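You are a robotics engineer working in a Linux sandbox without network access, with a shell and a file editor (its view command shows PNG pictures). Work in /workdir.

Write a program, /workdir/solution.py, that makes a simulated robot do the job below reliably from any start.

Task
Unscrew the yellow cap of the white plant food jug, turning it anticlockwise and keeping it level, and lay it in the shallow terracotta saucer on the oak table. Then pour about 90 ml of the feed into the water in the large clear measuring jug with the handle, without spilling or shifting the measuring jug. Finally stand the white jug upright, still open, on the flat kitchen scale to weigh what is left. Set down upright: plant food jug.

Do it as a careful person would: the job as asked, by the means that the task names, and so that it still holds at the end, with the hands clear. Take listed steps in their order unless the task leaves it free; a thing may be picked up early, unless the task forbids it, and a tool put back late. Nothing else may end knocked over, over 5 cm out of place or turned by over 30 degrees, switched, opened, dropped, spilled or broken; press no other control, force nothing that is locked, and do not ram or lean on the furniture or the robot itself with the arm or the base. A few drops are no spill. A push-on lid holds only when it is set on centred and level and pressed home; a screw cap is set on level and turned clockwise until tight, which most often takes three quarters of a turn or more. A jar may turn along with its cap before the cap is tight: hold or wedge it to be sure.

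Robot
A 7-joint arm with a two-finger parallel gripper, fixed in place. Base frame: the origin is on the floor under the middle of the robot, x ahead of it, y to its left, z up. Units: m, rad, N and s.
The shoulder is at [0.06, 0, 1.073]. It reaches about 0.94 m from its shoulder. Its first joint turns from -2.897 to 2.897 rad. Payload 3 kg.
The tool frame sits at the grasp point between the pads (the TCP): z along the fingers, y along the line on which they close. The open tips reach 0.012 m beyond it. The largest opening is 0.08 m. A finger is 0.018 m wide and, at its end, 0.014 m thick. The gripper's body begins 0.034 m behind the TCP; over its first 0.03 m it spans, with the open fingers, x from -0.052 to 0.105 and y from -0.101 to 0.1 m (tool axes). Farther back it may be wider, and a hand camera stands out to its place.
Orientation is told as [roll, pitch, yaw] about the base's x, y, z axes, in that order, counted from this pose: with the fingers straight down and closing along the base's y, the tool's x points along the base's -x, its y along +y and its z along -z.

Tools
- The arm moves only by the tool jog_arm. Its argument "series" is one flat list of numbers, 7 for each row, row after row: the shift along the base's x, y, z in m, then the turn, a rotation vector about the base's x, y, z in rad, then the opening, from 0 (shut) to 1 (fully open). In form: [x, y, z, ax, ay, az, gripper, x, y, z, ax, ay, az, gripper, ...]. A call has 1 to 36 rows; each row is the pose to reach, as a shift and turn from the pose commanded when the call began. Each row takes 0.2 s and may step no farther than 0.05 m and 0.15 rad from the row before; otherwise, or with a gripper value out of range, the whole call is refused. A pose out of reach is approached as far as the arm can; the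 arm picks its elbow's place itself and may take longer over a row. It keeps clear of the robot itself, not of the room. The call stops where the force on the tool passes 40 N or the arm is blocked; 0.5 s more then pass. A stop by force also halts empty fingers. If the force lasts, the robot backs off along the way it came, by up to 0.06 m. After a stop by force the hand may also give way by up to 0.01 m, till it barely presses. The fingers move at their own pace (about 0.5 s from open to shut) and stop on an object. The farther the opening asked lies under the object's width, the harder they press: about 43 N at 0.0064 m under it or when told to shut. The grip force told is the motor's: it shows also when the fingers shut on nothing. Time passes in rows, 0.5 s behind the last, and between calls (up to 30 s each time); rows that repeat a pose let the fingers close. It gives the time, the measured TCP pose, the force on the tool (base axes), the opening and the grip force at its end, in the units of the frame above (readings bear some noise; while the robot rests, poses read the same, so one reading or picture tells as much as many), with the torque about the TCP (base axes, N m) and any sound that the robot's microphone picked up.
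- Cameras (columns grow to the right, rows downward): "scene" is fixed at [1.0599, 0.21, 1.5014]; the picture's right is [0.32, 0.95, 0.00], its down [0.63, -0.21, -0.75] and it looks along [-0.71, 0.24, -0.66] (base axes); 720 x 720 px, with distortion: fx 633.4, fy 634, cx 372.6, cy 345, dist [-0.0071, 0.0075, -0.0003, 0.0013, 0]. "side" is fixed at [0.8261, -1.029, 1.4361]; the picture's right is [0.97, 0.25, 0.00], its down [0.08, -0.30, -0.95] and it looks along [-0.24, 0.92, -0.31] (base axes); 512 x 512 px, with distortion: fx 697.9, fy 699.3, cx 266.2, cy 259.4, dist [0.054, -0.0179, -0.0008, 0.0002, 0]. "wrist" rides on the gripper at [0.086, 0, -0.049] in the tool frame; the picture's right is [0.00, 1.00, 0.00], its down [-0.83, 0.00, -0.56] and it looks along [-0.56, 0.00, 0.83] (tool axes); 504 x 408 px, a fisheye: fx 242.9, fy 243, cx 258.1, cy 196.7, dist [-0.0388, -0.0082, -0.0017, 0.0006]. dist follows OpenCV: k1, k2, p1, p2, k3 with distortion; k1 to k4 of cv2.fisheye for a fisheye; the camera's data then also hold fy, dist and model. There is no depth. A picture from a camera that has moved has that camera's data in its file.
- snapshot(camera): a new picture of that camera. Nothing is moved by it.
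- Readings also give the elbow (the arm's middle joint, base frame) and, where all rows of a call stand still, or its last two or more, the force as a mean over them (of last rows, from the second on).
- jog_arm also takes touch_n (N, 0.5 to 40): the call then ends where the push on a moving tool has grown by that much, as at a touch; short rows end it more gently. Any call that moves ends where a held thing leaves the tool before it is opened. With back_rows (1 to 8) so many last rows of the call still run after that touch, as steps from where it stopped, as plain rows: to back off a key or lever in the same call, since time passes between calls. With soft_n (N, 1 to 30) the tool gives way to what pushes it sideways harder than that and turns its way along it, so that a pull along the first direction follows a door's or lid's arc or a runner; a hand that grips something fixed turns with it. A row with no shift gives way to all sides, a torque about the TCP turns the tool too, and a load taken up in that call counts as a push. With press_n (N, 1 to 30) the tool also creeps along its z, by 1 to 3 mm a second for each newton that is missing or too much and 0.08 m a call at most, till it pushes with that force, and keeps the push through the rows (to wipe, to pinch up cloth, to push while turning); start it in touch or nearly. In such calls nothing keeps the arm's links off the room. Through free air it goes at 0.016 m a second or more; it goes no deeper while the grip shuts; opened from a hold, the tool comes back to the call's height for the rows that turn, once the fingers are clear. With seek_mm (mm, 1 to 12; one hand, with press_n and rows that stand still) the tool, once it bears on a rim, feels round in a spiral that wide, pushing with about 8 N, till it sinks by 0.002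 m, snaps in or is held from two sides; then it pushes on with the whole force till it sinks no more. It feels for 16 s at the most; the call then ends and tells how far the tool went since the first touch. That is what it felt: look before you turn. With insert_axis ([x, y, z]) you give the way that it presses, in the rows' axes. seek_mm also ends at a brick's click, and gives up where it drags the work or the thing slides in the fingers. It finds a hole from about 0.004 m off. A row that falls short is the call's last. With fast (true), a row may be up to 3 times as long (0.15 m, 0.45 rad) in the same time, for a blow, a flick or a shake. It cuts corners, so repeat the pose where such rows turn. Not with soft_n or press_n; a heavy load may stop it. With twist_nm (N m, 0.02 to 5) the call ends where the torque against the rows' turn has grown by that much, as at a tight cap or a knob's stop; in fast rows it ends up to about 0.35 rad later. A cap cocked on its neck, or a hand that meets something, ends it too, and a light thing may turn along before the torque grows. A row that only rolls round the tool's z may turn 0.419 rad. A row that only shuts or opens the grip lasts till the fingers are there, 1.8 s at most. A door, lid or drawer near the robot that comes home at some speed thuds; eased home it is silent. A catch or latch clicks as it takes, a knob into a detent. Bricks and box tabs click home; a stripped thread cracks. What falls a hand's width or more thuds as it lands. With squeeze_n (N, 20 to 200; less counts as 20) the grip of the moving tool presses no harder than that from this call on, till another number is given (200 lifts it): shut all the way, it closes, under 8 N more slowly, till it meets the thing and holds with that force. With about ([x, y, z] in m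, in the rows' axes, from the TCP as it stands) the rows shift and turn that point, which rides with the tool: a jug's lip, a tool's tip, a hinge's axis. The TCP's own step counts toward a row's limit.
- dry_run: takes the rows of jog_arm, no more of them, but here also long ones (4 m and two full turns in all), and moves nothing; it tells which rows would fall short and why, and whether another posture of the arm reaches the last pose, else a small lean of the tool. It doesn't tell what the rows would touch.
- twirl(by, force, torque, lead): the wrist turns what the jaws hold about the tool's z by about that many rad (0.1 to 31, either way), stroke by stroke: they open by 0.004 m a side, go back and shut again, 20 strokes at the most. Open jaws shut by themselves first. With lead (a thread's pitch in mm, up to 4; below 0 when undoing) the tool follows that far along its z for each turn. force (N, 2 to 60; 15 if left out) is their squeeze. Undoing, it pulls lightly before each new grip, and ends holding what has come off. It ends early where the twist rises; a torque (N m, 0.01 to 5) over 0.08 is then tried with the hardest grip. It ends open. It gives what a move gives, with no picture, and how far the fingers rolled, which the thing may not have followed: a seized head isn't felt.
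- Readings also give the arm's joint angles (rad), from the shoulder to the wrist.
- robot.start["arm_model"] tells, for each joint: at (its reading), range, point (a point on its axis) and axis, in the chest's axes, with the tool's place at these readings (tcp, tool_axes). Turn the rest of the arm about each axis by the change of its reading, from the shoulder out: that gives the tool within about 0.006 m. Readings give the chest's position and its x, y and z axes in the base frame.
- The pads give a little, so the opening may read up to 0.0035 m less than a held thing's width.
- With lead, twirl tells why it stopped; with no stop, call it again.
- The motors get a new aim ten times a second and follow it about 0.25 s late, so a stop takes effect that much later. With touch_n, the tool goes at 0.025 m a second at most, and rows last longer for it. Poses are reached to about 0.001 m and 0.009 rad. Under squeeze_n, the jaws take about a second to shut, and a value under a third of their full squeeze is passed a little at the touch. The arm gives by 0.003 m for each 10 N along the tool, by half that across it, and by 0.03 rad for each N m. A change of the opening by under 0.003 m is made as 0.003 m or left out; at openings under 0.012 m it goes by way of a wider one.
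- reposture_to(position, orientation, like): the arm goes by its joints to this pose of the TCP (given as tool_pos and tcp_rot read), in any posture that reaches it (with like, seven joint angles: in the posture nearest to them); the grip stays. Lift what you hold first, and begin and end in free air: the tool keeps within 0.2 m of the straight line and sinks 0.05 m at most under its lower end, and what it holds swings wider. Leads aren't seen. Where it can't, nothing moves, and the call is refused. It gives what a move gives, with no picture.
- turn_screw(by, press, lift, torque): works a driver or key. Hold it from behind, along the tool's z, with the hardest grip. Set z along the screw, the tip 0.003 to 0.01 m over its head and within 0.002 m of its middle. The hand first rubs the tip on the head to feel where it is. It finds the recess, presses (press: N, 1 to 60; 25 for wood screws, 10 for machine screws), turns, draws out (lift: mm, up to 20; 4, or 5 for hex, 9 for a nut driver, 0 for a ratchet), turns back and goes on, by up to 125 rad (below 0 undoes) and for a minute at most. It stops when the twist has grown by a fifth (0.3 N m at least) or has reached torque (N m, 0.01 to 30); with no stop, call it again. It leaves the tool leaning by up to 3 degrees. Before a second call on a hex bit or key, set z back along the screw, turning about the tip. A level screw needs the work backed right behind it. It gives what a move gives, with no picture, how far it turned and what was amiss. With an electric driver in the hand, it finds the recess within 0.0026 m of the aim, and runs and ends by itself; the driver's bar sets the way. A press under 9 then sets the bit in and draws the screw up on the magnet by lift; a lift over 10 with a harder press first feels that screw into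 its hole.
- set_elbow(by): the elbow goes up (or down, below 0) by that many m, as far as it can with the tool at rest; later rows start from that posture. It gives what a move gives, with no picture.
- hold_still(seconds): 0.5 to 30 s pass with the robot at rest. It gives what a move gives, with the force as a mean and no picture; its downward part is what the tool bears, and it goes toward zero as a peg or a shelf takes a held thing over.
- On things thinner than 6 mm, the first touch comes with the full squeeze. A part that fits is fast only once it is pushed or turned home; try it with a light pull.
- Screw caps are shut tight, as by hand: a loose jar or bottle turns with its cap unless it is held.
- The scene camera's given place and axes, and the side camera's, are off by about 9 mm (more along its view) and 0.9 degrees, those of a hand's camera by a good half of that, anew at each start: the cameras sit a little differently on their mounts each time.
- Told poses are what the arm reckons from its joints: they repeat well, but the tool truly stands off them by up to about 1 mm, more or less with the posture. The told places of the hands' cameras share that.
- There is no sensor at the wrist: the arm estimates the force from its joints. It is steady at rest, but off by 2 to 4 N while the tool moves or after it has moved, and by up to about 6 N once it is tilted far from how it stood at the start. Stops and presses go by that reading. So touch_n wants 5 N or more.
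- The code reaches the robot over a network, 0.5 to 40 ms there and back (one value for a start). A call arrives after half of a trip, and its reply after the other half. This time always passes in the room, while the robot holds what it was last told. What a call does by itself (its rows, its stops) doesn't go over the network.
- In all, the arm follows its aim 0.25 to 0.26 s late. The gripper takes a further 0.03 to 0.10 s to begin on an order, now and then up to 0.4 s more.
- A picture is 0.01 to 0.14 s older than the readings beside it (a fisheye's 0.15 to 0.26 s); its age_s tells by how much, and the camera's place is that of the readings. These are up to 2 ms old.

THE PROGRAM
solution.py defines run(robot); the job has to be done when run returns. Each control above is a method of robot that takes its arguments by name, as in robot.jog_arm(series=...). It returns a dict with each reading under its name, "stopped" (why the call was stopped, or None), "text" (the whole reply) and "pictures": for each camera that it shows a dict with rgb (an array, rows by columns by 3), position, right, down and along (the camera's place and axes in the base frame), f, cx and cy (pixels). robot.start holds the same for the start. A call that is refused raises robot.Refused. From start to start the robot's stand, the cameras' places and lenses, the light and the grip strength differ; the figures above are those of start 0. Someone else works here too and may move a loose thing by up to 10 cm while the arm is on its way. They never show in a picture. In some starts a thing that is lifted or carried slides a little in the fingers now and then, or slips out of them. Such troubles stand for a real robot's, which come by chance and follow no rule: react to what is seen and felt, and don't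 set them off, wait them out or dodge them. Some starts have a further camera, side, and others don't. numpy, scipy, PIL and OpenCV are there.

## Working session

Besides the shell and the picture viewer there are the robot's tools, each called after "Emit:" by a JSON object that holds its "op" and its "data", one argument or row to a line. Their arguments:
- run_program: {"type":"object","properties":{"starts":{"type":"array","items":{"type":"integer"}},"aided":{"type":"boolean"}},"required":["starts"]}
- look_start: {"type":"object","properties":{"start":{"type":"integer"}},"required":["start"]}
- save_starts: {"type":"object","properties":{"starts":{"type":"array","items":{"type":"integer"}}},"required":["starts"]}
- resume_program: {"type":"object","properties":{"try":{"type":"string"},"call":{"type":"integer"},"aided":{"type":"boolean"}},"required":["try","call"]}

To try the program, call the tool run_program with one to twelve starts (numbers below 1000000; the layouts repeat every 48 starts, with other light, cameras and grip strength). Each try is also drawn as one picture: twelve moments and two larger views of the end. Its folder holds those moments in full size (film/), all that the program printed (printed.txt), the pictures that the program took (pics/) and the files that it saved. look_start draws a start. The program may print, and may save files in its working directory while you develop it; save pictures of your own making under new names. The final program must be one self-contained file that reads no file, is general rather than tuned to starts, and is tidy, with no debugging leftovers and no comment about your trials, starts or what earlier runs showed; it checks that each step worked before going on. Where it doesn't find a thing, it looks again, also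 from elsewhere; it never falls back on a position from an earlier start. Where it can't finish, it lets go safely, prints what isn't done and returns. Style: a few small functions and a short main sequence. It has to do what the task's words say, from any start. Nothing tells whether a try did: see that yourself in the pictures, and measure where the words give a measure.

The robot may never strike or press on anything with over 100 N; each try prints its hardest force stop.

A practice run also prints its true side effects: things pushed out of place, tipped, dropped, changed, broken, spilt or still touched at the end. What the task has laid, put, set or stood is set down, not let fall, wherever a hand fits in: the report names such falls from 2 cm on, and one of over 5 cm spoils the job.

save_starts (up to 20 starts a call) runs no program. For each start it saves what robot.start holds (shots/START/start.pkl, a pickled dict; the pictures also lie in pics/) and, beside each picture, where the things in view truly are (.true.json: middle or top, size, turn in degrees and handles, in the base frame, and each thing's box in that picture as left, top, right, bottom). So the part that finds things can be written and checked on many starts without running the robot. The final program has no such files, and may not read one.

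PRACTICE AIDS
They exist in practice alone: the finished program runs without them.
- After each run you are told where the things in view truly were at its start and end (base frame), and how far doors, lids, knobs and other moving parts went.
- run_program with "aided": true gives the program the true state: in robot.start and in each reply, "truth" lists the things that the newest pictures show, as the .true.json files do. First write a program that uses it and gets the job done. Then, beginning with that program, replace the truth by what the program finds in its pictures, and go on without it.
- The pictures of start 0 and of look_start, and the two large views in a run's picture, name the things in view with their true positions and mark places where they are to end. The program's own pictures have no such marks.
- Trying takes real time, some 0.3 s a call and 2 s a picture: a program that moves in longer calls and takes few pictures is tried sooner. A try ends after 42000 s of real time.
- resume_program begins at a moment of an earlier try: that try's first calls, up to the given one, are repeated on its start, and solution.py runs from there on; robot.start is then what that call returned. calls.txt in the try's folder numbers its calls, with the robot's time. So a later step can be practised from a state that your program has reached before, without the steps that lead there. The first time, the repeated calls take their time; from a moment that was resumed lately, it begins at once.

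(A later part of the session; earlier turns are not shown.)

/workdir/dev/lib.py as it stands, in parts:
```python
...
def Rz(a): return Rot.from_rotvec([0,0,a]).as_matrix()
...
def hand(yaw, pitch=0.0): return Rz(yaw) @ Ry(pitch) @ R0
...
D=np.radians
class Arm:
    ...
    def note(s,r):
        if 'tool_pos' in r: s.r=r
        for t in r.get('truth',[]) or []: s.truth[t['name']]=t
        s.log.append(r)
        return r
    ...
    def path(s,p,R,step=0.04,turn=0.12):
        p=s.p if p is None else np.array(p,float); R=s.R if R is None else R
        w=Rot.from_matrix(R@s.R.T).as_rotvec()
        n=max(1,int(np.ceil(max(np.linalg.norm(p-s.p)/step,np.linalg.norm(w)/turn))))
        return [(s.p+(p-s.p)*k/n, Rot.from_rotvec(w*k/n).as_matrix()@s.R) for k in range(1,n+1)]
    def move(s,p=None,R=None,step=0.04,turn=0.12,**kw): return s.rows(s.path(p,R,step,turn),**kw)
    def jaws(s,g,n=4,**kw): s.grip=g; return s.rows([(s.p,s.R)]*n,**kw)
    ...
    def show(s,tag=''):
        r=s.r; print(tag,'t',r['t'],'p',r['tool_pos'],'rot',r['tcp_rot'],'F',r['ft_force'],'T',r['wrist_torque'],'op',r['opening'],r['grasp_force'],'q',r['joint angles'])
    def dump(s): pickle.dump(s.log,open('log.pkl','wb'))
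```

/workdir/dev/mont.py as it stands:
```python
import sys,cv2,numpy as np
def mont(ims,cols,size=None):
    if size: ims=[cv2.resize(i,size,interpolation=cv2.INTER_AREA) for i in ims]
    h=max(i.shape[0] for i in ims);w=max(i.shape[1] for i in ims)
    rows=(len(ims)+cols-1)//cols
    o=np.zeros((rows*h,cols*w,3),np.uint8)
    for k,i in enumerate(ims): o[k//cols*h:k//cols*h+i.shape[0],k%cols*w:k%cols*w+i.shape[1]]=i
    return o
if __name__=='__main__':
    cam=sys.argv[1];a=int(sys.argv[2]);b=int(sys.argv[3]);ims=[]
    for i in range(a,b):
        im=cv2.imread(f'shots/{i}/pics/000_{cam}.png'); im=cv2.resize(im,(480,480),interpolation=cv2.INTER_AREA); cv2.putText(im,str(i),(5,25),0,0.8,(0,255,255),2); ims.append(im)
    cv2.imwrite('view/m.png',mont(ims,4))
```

View /workdir/view/m.png

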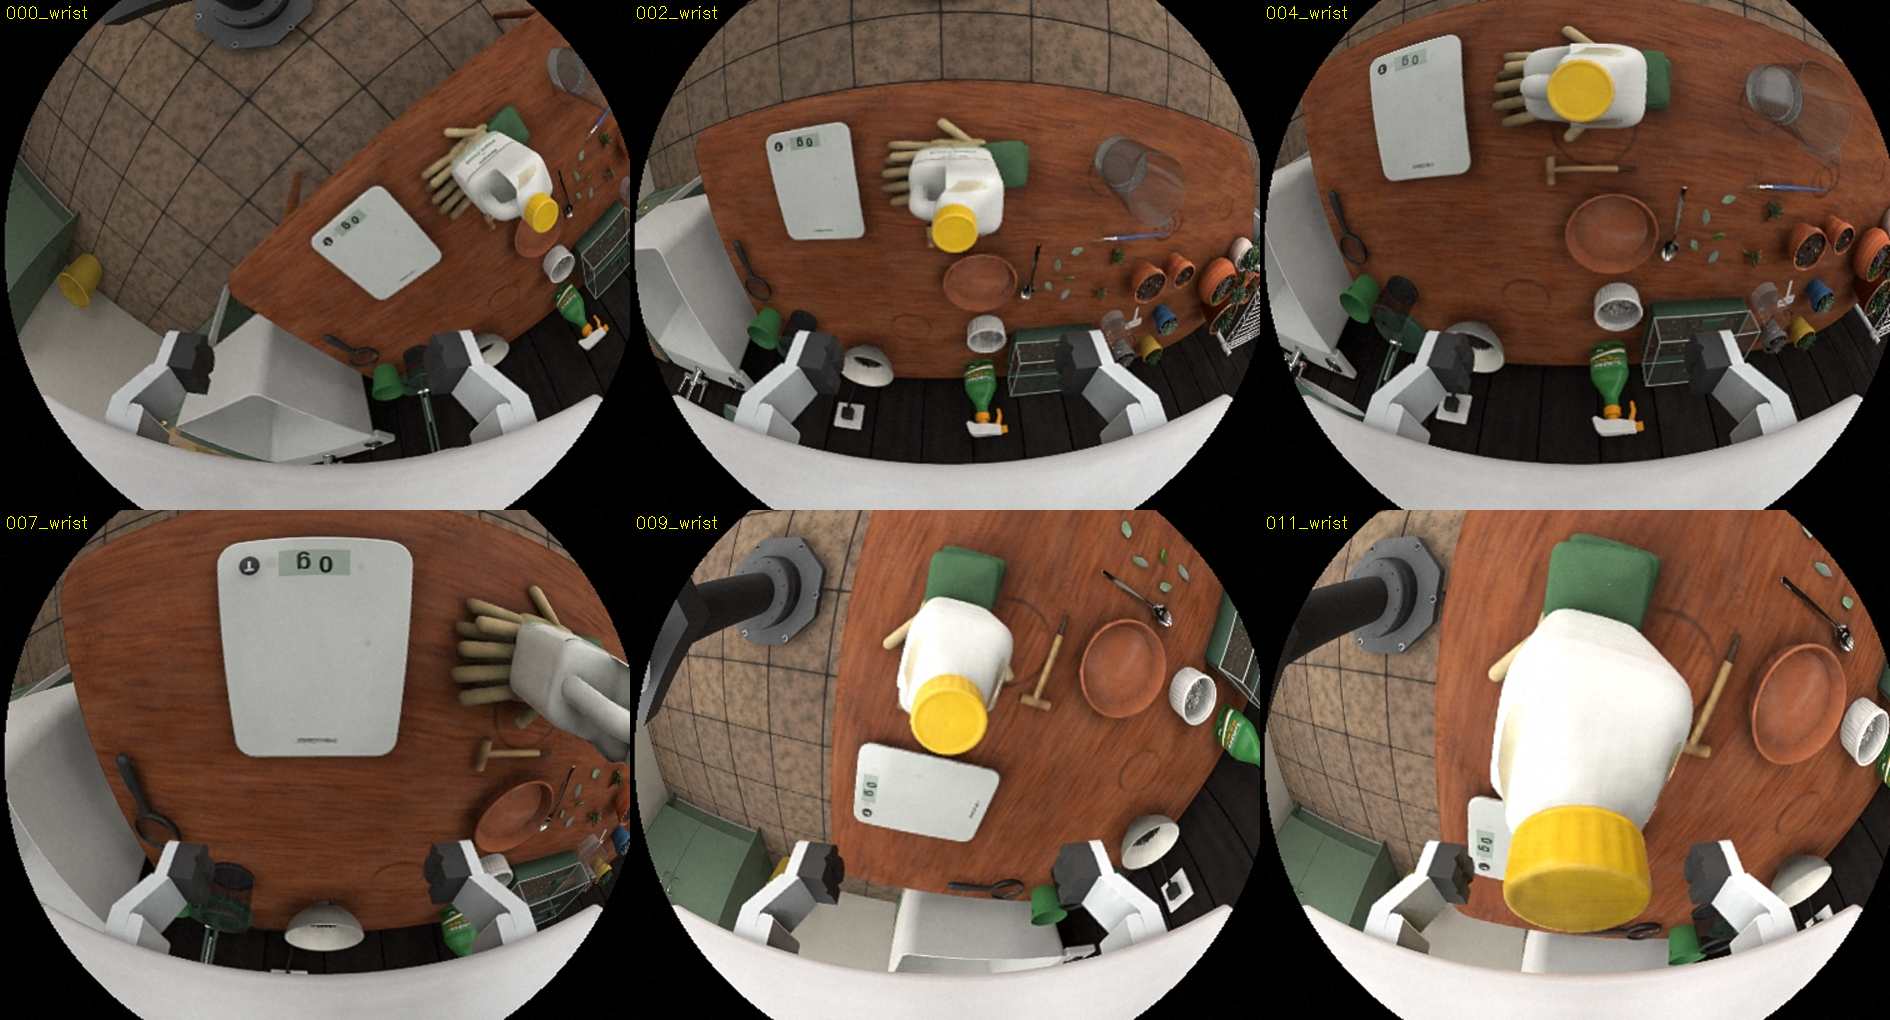

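View /workdir/runs/005_start0/film.png

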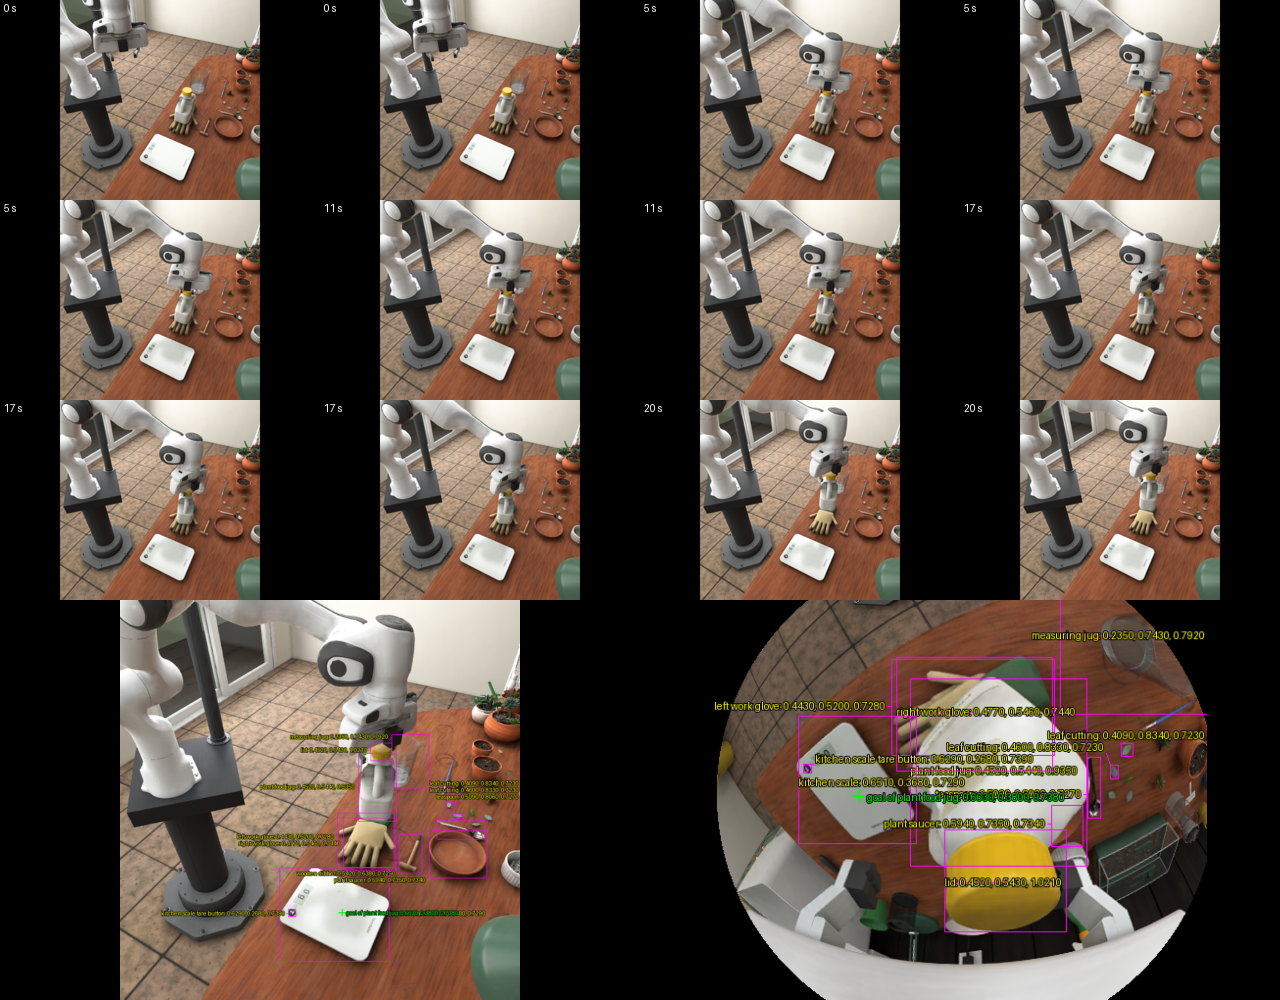

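```bash
cd /workdir; head -c 2500 runs/005_start0/printed.txt; python3 -c "
import pickle
L=pickle.load(open('runs/005_start0/log.pkl','rb'))
for r in L[-2:]: print(r['text']); print()
"; cat runs/005_start0/calls.txt
```

```text
down t 3.9 p [0.4599, 0.5314, 0.9335] rot [0.002, -0.002, -0.522] F [2.0, 0.0, -1.6] T [0.03, 0.16, -0.02] op 0.08 0.0 q [0.766, 0.504, 0.182, 1.735, -0.112, 0.909, 1.517]
    [('plant food jug', [0.46, 0.531, 0.845], -45.0, 0), ('lid', [0.46, 0.532, 0.931], -45.0, 1), ('right work glove', [0.477, 0.546, 0.744], -38.0, 0), ('left work glove', [0.443, 0.52, 0.728], -45.0, 0)]
t: 7.9
tool_pos: [0.4601, 0.5331, 0.9332]
tcp_rot: [0.007, -0.004, -0.52]
ft_force: [-3.8, -2.2, 24.6]
mean force: [-3.64, -2.16, 21.34]
wrist_torque: [-0.24, 0.11, 0.06]
opening: 0.0472
grasp_force: 42.9
joint angles: [0.77, 0.51, 0.18, 1.731, -0.113, 0.906, 1.518]
elbow: [0.2109, 0.1669, 1.309]
joints allow a turn about the tool's z of: [0.698, -5.585]
chest position: [-0.0007, -0.0004, 1.073]
chest axes: [[1.0, 0.0, 0.0006], [0.0, 1.0, 0.0005], [-0.0006, -0.0005, 1.0]]
    [('plant food jug', [0.46, 0.532, 0.845], -45.0, 1), ('lid', [0.46, 0.533, 0.931], -45.0, 1), ('right work glove', [0.477, 0.546, 0.744], -38.0, 0), ('left work glove', [0.443, 0.52, 0.728], -45.0, 0)]
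turn1 t 9.4 p [0.4612, 0.5318, 0.9332] rot [0.002, -0.009, -0.401] F [-4.8, -2.8, 25.7] T [-0.76, -0.07, -0.54] op 0.0472 42.7 q [0.754, 0.511, 0.197, 1.728, -0.131, 0.911, 1.407]
    [('plant food jug', [0.461, 0.53, 0.845], -39.0, 1), ('lid', [0.461, 0.532, 0.931], -38.0, 1), ('right work glove', [0.477, 0.546, 0.744], -38.0, 0), ('left work glove', [0.443, 0.52, 0.728], -45.0, 0)]
turn2 t 11.2 p [0.4624, 0.5327, 0.9331] rot [0.005, -0.007, -0.267] F [-0.6, -2.6, 23.2] T [-0.11, -0.1, -0.6] op 0.0472 42.7 q [0.731, 0.517, 0.22, 1.724, -0.143, 0.911, 1.278]
    [('plant food jug', [0.462, 0.531, 0.845], -31.0, 1), ('lid', [0.462, 0.533, 0.931], -31.0, 1), ('right work glove', [0.477, 0.546, 0.744], -38.0, 0), ('left work glove', [0.443, 0.52, 0.728], -45.0, 0)]
turn3 t 12.7 p [0.4626, 0.533, 0.9331] rot [0.005, -0.005, -0.128] F [-0.4, -0.7, 27.0] T [-0.28, -0.02, -0.36] op 0.0472 43.2 q [0.71, 0.52, 0.246, 1.723, -0.155, 0.911, 1.147]
    [('plant food jug', [0.463, 0.531, 0.845], -30.0, 1), ('lid', [0.462, 0.533, 0.931], -23.0, 1), ('right work glove', [0.477, 0.546, 0.744], -38.0, 0), ('left work glove', [0.443, 0.52, 0.728], -45.0, 0)]
turn4 t 14.2 p [0.4629, 0.5339, 0.933] rot [0.012, -0.005, 0.014] F [2.3, 0.4, 25.7] T [0.11, 0.35, -0.47] op 0.0472 43.0 q [0.688, 0.522, 0.271, 1.724, -0.168, 0.904, 1.011]
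    [('plant food jug', [0.463, 0.533, 0.845], -26.0, 1), ('lid', [0.462, 0.534, 0.931], -15.0, 1), ('rigt: 19.2
tool_pos: [0.4645, 0.5323, 0.9335]
tcp_rot: [0.019, 0.0, 0.309]
ft_force: [1.9, -4.3, 1.5]
mean force: [1.48, -3.37, 1.21]
wrist_torque: [0.06, 0.38, 0.13]
opening: 0.0794
grasp_force: 0.1
joint angles: [0.634, 0.527, 0.326, 1.724, -0.187, 0.911, 0.723]
elbow: [0.2272, 0.155, 1.307]
joints allow a turn about the tool's z of: [1.571, -4.712]
chest position: [0.0, -0.0002, 1.0729]
chest axes: [[1.0, 0.0, 0.0], [0.0, 1.0, 0.0002], [0.0, -0.0002, 1.0]]

t: 20.3
tool_pos: [0.4578, 0.5282, 1.0245]
tcp_rot: [-0.01, 0.004, 0.316]
ft_force: [0.5, 0.6, -20.4]
wrist_torque: [-0.28, -0.04, 0.08]
opening: 0.08
grasp_force: 0.2
joint angles: [0.632, 0.405, 0.346, 1.658, -0.157, 1.114, 0.705]
elbow: [0.202, 0.1381, 1.333]
joints allow a turn about the tool's z of: [1.396, -4.712]
chest position: [0.0004, 0.0005, 1.0731]
chest axes: [[1.0, 0.0, -0.0005], [0.0, 1.0, -0.0005], [0.0005, 0.0005, 1.0]]

1 2.1 s jog_arm
2 3.9 s jog_arm
3 5.4 s jog_arm
4 5.4 s snapshot
5 7.9 s jog_arm
6 7.9 s snapshot
7 9.4 s jog_arm
8 9.4 s snapshot
9 11.2 s jog_arm
10 11.2 s snapshot
11 12.7 s jog_arm
12 12.7 s snapshot
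13 14.2 s jog_arm
14 14.2 s snapshot
15 15.7 s jog_arm
16 15.7 s snapshot
17 17.2 s jog_arm
18 17.2 s snapshot
19 19.2 s jog_arm
20 20.3 s jog_arm
```

```bash
cd /workdir; ls runs/005_start0/film; python3 - <<'E'
import cv2,glob,sys
sys.path.insert(0,'dev')
from mont import mont
fs=sorted(glob.glob('runs/005_start0/film/*'))
ims=[]
for f in [fs[4],fs[8],fs[9],fs[11]]:
    im=cv2.imread(f); print(im.shape); s=im.shape[0]/720
    ims.append(cv2.resize(im[int(180*s):int(480*s),int(350*s):int(600*s)],(750,900),interpolation=cv2.INTER_CUBIC))
cv2.imwrite('view/m.png',mont(ims[1:],3))
E
```

```text
00_0s.png
01_0s.png
02_5s.png
03_5s.png
04_5s.png
05_11s.png
06_11s.png
07_17s.png
08_17s.png
09_17s.png
10_20s.png
11_20s.png
(400, 640, 3)
(400, 640, 3)
(400, 640, 3)
(400, 640, 3)
```

View /workdir/view/m.png

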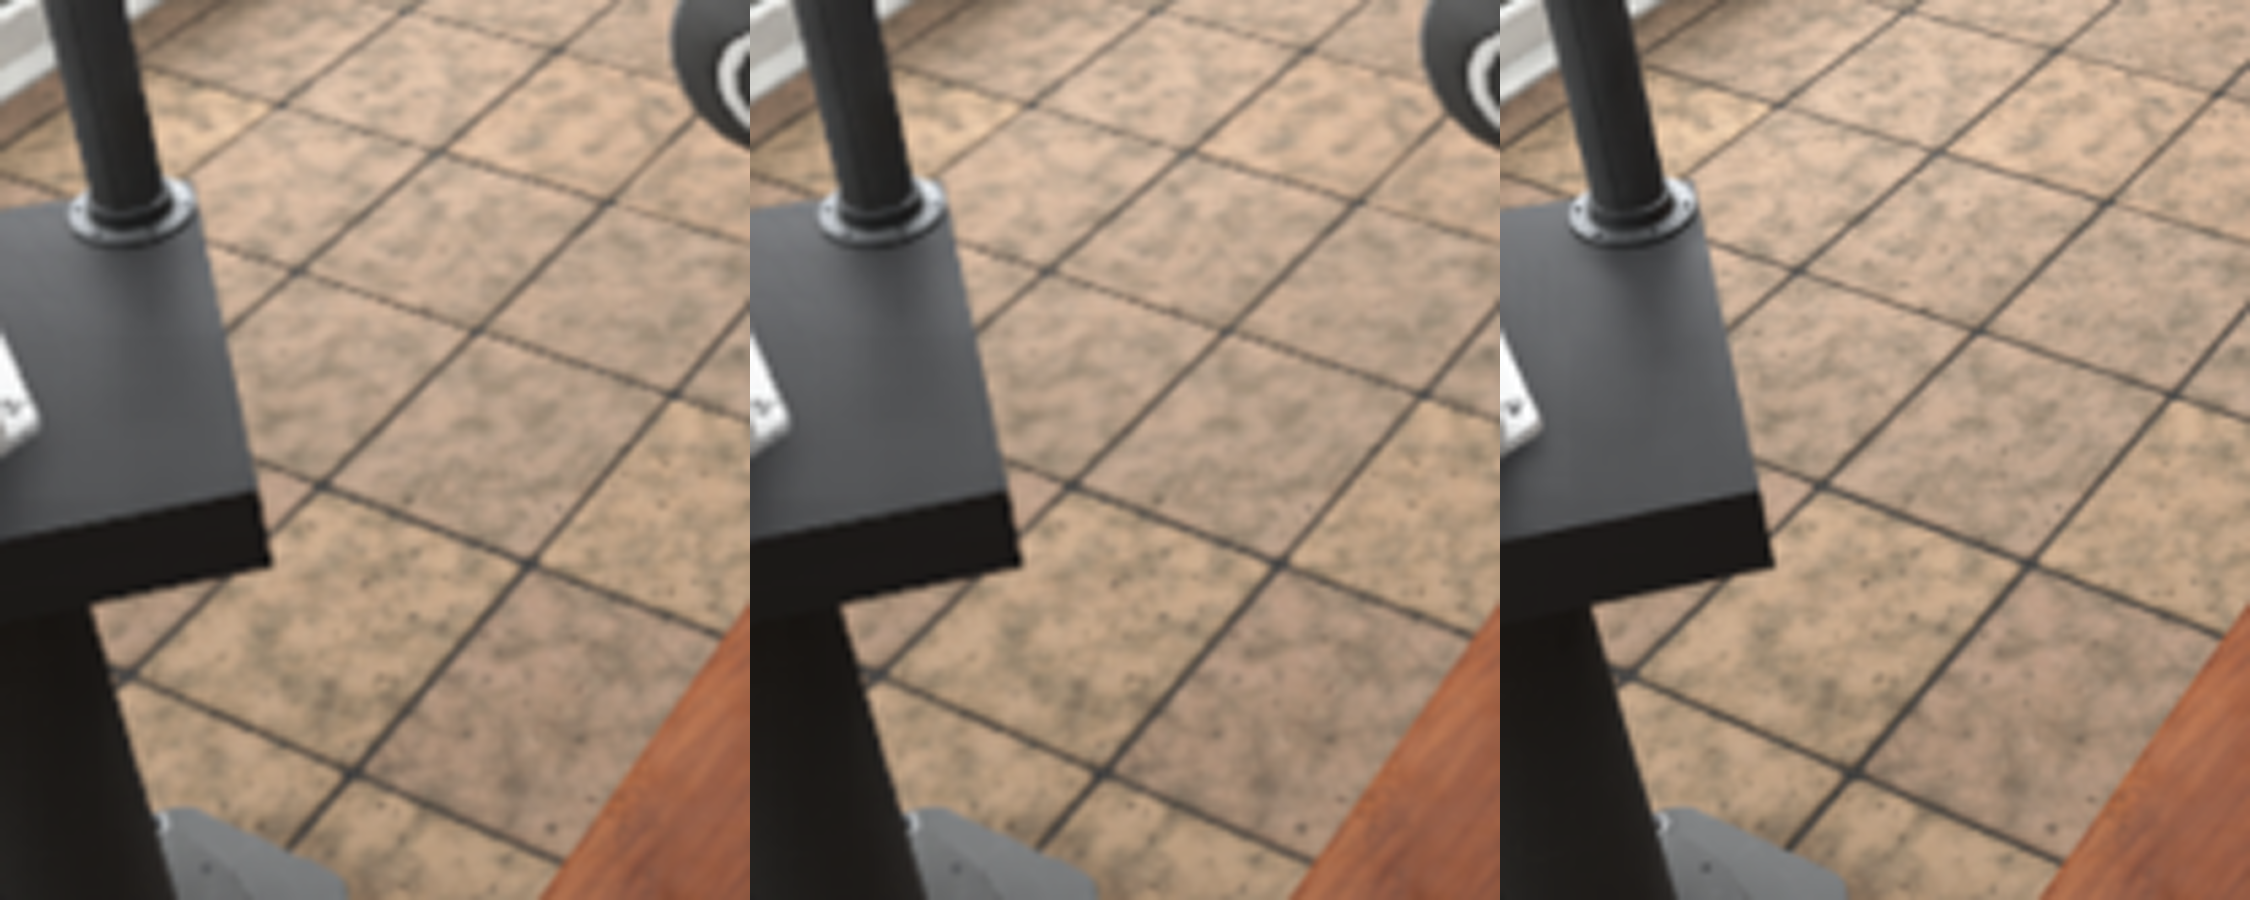

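```bash
cd /workdir; cat > dev/e3.py <<'E'
def tr(a,c='wrist'):
    r=a.note(a.robot.snapshot(camera=c)); print('   ',[(t['name'],t['centre'],t['yaw'],t['tilt']) for t in r['truth'] if t['name'] in('lid','plant food jug')])
def run(robot):
    a=Arm(robot); a.show('start')
    r=a.jaws(1.0); a.show('open'); print(r['text']); tr(a); tr(a,'side'); tr(a,'scene')
    for k in range(4):
        a.move(a.p+[0,0,0.006]); a.show('up'); tr(a)
    tr(a,'side'); tr(a,'scene')
    a.dump()
E
cat dev/lib.py dev/e3.py > solution.py
```

```text
(no output)
```

Emit:
{"op": "resume_program", "data": {
  "try": "005_start0",
  "call": 17,
  "aided": true
}}

```text
start 0: the program ran to its end; ended at 22 s after 14 calls; force stops 0; side effects: plant food/cap is still touched; plant food does not stay where it was left; picture: runs/006_start0/film.png
truly, at the start (base frame, m): plant food jug middle [0.46, 0.531, 0.845], turned -45.0 degrees; measuring jug middle [0.235, 0.743, 0.792], turned 85.0 degrees; kitchen scale pan top [0.663, 0.38, 0.738], turned -45.0 degrees; lid middle [0.46, 0.531, 0.931], turned -45.0 degrees
truly, at the end (base frame, m): plant food jug middle [0.458, 0.54, 0.847], turned -24.0 degrees; measuring jug middle [0.235, 0.743, 0.792], turned 85.0 degrees; kitchen scale pan top [0.663, 0.38, 0.738], turned -45.0 degrees; lid middle [0.456, 0.544, 0.933], turned 2.0 degrees; right work glove middle [0.477, 0.547, 0.744], turned -38.0 degrees; left work glove middle [0.443, 0.52, 0.728], turned -45.0 degrees; wooden dibber middle [0.542, 0.638, 0.726], turned -45.0 degrees; plant saucer middle [0.594, 0.735, 0.734], turned -45.0 degrees; kitchen scale middle [0.651, 0.368, 0.729], turned -45.0 degrees; teaspoon middle [0.509, 0.806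, 0.727], turned 40.0 degrees; kitchen scale tare button middle [0.629, 0.268, 0.739], slid to -0.0 (shut 0.0, open 0.002); leaf cutting middle [0.46, 0.833, 0.723], turned 52.0 degrees; leaf cutting middle [0.409, 0.834, 0.723], turned -28.0 degrees; leaf cutting middle [0.508, 0.863, 0.723], turned -98.0 degrees; leaf cutting middle [0.461, 0.885, 0.723], turned 152.0 degrees; leaf cutting middle [0.495, 0.918, 0.723], turned 12.0 degrees
truly, parts that move: kitchen scale tare button slides from 0 (shut) to 2 (open) mm: -0 at the start, -0 to -0 on the way, -0 at the end
start t 17.2 p [0.4625, 0.5336, 0.9333] rot [0.016, -0.007, 0.309] F [2.4, 1.4, 27.0] T [0.3, 0.58, -0.06] op 0.0472 43.4 q [0.641, 0.527, 0.325, 1.728, -0.194, 0.904, 0.731]
open t 19.3 p [0.4644, 0.5324, 0.9338] rot [0.019, 0.0, 0.309] F [1.9, -4.5, 0.8] T [0.08, 0.37, 0.13] op 0.0794 0.0 q [0.634, 0.527, 0.326, 1.724, -0.187, 0.911, 0.723]
t: 19.3
tool_pos: [0.4644, 0.5324, 0.9338]
tcp_rot: [0.019, 0.0, 0.309]
ft_force: [1.9, -4.5, 0.8]
mean force: [1.41, -3.58, 0.66]
wrist_torque: [0.08, 0.37, 0.13]
opening: 0.0794
grasp_force: 0.0
joint angles: [0.634, 0.527, 0.326, 1.724, -0.187, 0.911, 0.723]
elbow: [0.227, 0.1552, 1.3069]
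joints allow a turn about the tool's z of: [1.571, -4.712]
chest position: [-0.0002, -0.0001, 1.073]
chest axes: [[1.0, 0.0, 0.0], [0.0, 1.0, 0.0002], [0.0, -0.0002, 1.0]]
    [('plant food jug', [0.461, 0.54, 0.848], -24.0, 5), ('lid', [0.46, 0.547, 0.934], 2.0, 5)]
    [('plant food jug', [0.461, 0.54, 0.848], -24.0, 5), ('lid', [0.46, 0.547, 0.934], 2.0, 5)]
    [('plant food jug', [0.461, 0.54, 0.848], -24.0, 5), ('lid', [0.46, 0.547, 0.934], 2.0, 5)]
up t 20.1 p [0.4642, 0.5305, 0.9335] rot [0.021, -0.005, 0.314] F [3.8, -5.1, 16.7] T [0.75, 0.44, 0.15] op 0.0792 0.1 q [0.632, 0.522, 0.326, 1.737, -0.187, 0.901, 0.717]
    [('plant food jug', [0.461, 0.539, 0.848], -24.0, 4), ('lid', [0.459, 0.545, 0.934], 2.0, 4)]
up t 20.8 p [0.4635, 0.5297, 0.9336] rot [0.014, -0.005, 0.309] F [2.9, -3.6, 6.6] T [0.33, 0.24, 0.1] op 0.0794 0.1 q [0.635, 0.518, 0.323, 1.738, -0.192, 0.904, 0.726]
    [('plant food jug', [0.46, 0.539, 0.847], -24.0, 4), ('lid', [0.458, 0.544, 0.933], 2.0, 4)]
up t 21.5 p [0.4626, 0.5292, 0.9344] rot [0.0, -0.005, 0.309] F [3.6, -2.4, -1.8] T [0.06, -0.03, 0.11] op 0.0796 0.1 q [0.642, 0.517, 0.319, 1.735, -0.199, 0.916, 0.735]
    [('plant food jug', [0.46, 0.539, 0.847], -24.0, 4), ('lid', [0.457, 0.544, 0.934], 2.0, 4)]
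up t 22.2 p [0.4611, 0.5288, 0.9349] rot [-0.012, -0.002, 0.311] F [3.4, -1.6, -11.6] T [-0.21, -0.05, 0.08] op 0.0796 0.0 q [0.648, 0.517, 0.316, 1.731, -0.206, 0.932, 0.74]
    [('plant food jug', [0.458, 0.54, 0.847], -24.0, 3), ('lid', [0.456, 0.544, 0.933], 2.0, 3)]
    [('plant food jug', [0.458, 0.54, 0.847], -24.0, 3), ('lid', [0.456, 0.544, 0.933], 2.0, 3)]
    [('plant food jug', [0.458, 0.54, 0.847], -24.0, 3), ('lid', [0.456, 0.544, 0.933], 2.0, 3)]
```

```bash
cd /workdir; ls runs/006_start0/pics/*.png; python3 - <<'E'
import cv2,glob,sys
sys.path.insert(0,'dev')
from mont import mont
d='runs/006_start0/pics/'
w=sorted(glob.glob(d+'*wrist.png')); s=sorted(glob.glob(d+'*side.png')); c=sorted(glob.glob(d+'*scene.png'))
ims=[cv2.resize(cv2.imread(f),None,fx=1.6,fy=1.6) for f in (w[0],w[-1])]
ims.append(cv2.resize(cv2.imread(s[-1])[200:350,190:370],(806,652),interpolation=cv2.INTER_CUBIC))
ims.append(cv2.resize(cv2.imread(c[-1])[250:420,350:560],(806,652),interpolation=cv2.INTER_CUBIC))
cv2.imwrite('view/m.png',mont(ims,2))
E
```

```text
runs/006_start0/pics/023_wrist.png
runs/006_start0/pics/024_side.png
runs/006_start0/pics/025_scene.png
runs/006_start0/pics/027_wrist.png
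runs/006_start0/pics/029_wrist.png
runs/006_start0/pics/031_wrist.png
runs/006_start0/pics/033_wrist.png
runs/006_start0/pics/034_side.png
runs/006_start0/pics/035_scene.png
```

View /workdir/view/m.png

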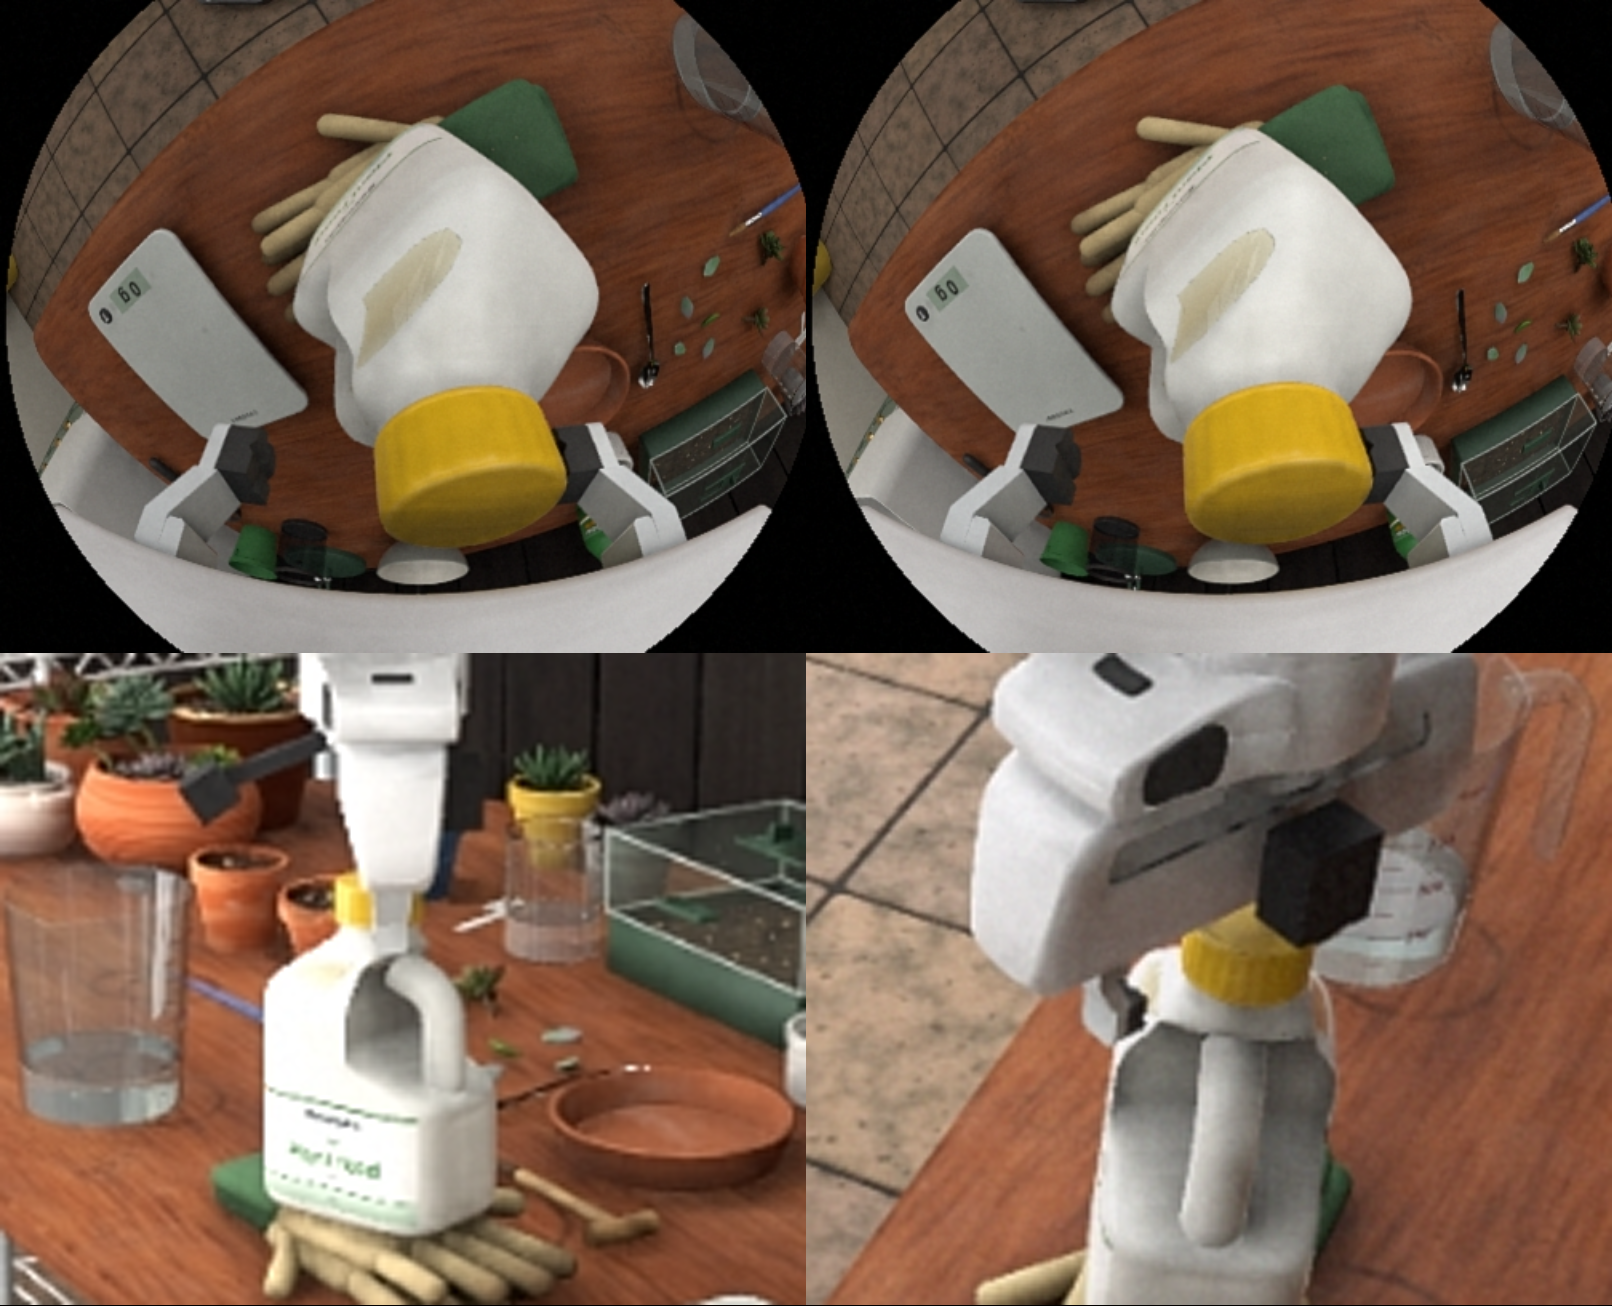

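```bash
cd /workdir; python3 -c "
import pickle
L=pickle.load(open('runs/005_start0/log.pkl','rb'))
for r in L: print(r.get('t'),list(r['pictures']),[(t['centre'],t['yaw']) for t in r['truth'] if t['name']=='lid'])
print(L[4].keys())
"
cat > dev/e4.py <<'E'
def tr(a,c='wrist'):
    r=a.note(a.robot.snapshot(camera=c)); print('   ',[(t['name'][:5],t['centre'],t['yaw'],t['tilt']) for t in r['truth'] if t['name'] in('lid','plant food jug','right work glove')])
def sh(a,tag): r=a.r; print(tag,r['t'],r['tool_pos'],r['tcp_rot'],r['ft_force'],r['wrist_torque'],r['opening'],r['grasp_force'])
def run(robot):
    a=Arm(robot)
    J=np.array(a.truth['plant food jug']['centre'])
    a.move([J[0],J[1],1.08],hand(D(-45))); tr(a); J=np.array(a.truth['lid']['centre'])
    a.move([J[0],J[1],1.0]); tr(a); J=np.array(a.truth['lid']['centre'])
    a.move([J[0],J[1],0.933],None,step=0.02); sh(a,'down')
    r=a.jaws(0.0); tr(a)
    r=a.jaws(0.0,n=12,press_n=30); sh(a,'pressed')
    for k in range(1,4):
        r=a.move(None,Rz(D(15))@a.R,turn=0.03,press_n=30); sh(a,'turn')
        tr(a)
    r=a.jaws(0.0,n=12,press_n=2); sh(a,'eased'); tr(a)
    r=a.note(robot.twirl(by=-12,lead=-3,force=20)); print(r['text']); tr(a)
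    a.dump()
E
cat dev/lib.py dev/e4.py > solution.py
```

```text
0.0 ['scene', 'wrist', 'side'] [([0.46, 0.531, 0.931], -45.0)]
2.1 [] [([0.46, 0.531, 0.931], -45.0)]
3.9 [] [([0.46, 0.531, 0.931], -45.0)]
5.4 [] [([0.46, 0.532, 0.931], -45.0)]
None ['wrist'] [([0.46, 0.532, 0.931], -45.0)]
7.9 [] [([0.46, 0.533, 0.931], -45.0)]
None ['wrist'] [([0.46, 0.533, 0.931], -45.0)]
9.4 [] [([0.461, 0.532, 0.931], -38.0)]
None ['wrist'] [([0.461, 0.532, 0.931], -38.0)]
11.2 [] [([0.462, 0.533, 0.931], -31.0)]
None ['wrist'] [([0.462, 0.533, 0.931], -31.0)]
12.7 [] [([0.462, 0.533, 0.931], -23.0)]
None ['wrist'] [([0.462, 0.533, 0.931], -23.0)]
14.2 [] [([0.462, 0.534, 0.931], -15.0)]
None ['wrist'] [([0.462, 0.534, 0.931], -15.0)]
15.7 [] [([0.462, 0.534, 0.931], -6.0)]
None ['wrist'] [([0.462, 0.534, 0.931], -6.0)]
17.2 [] [([0.462, 0.533, 0.931], 2.0)]
None ['wrist'] [([0.462, 0.533, 0.931], 2.0)]
19.2 [] [([0.46, 0.547, 0.934], 2.0)]
20.3 [] [([0.452, 0.543, 1.021], 2.0)]
dict_keys(['stopped', 'text', 'taken', 'truth', 'pictures'])
```

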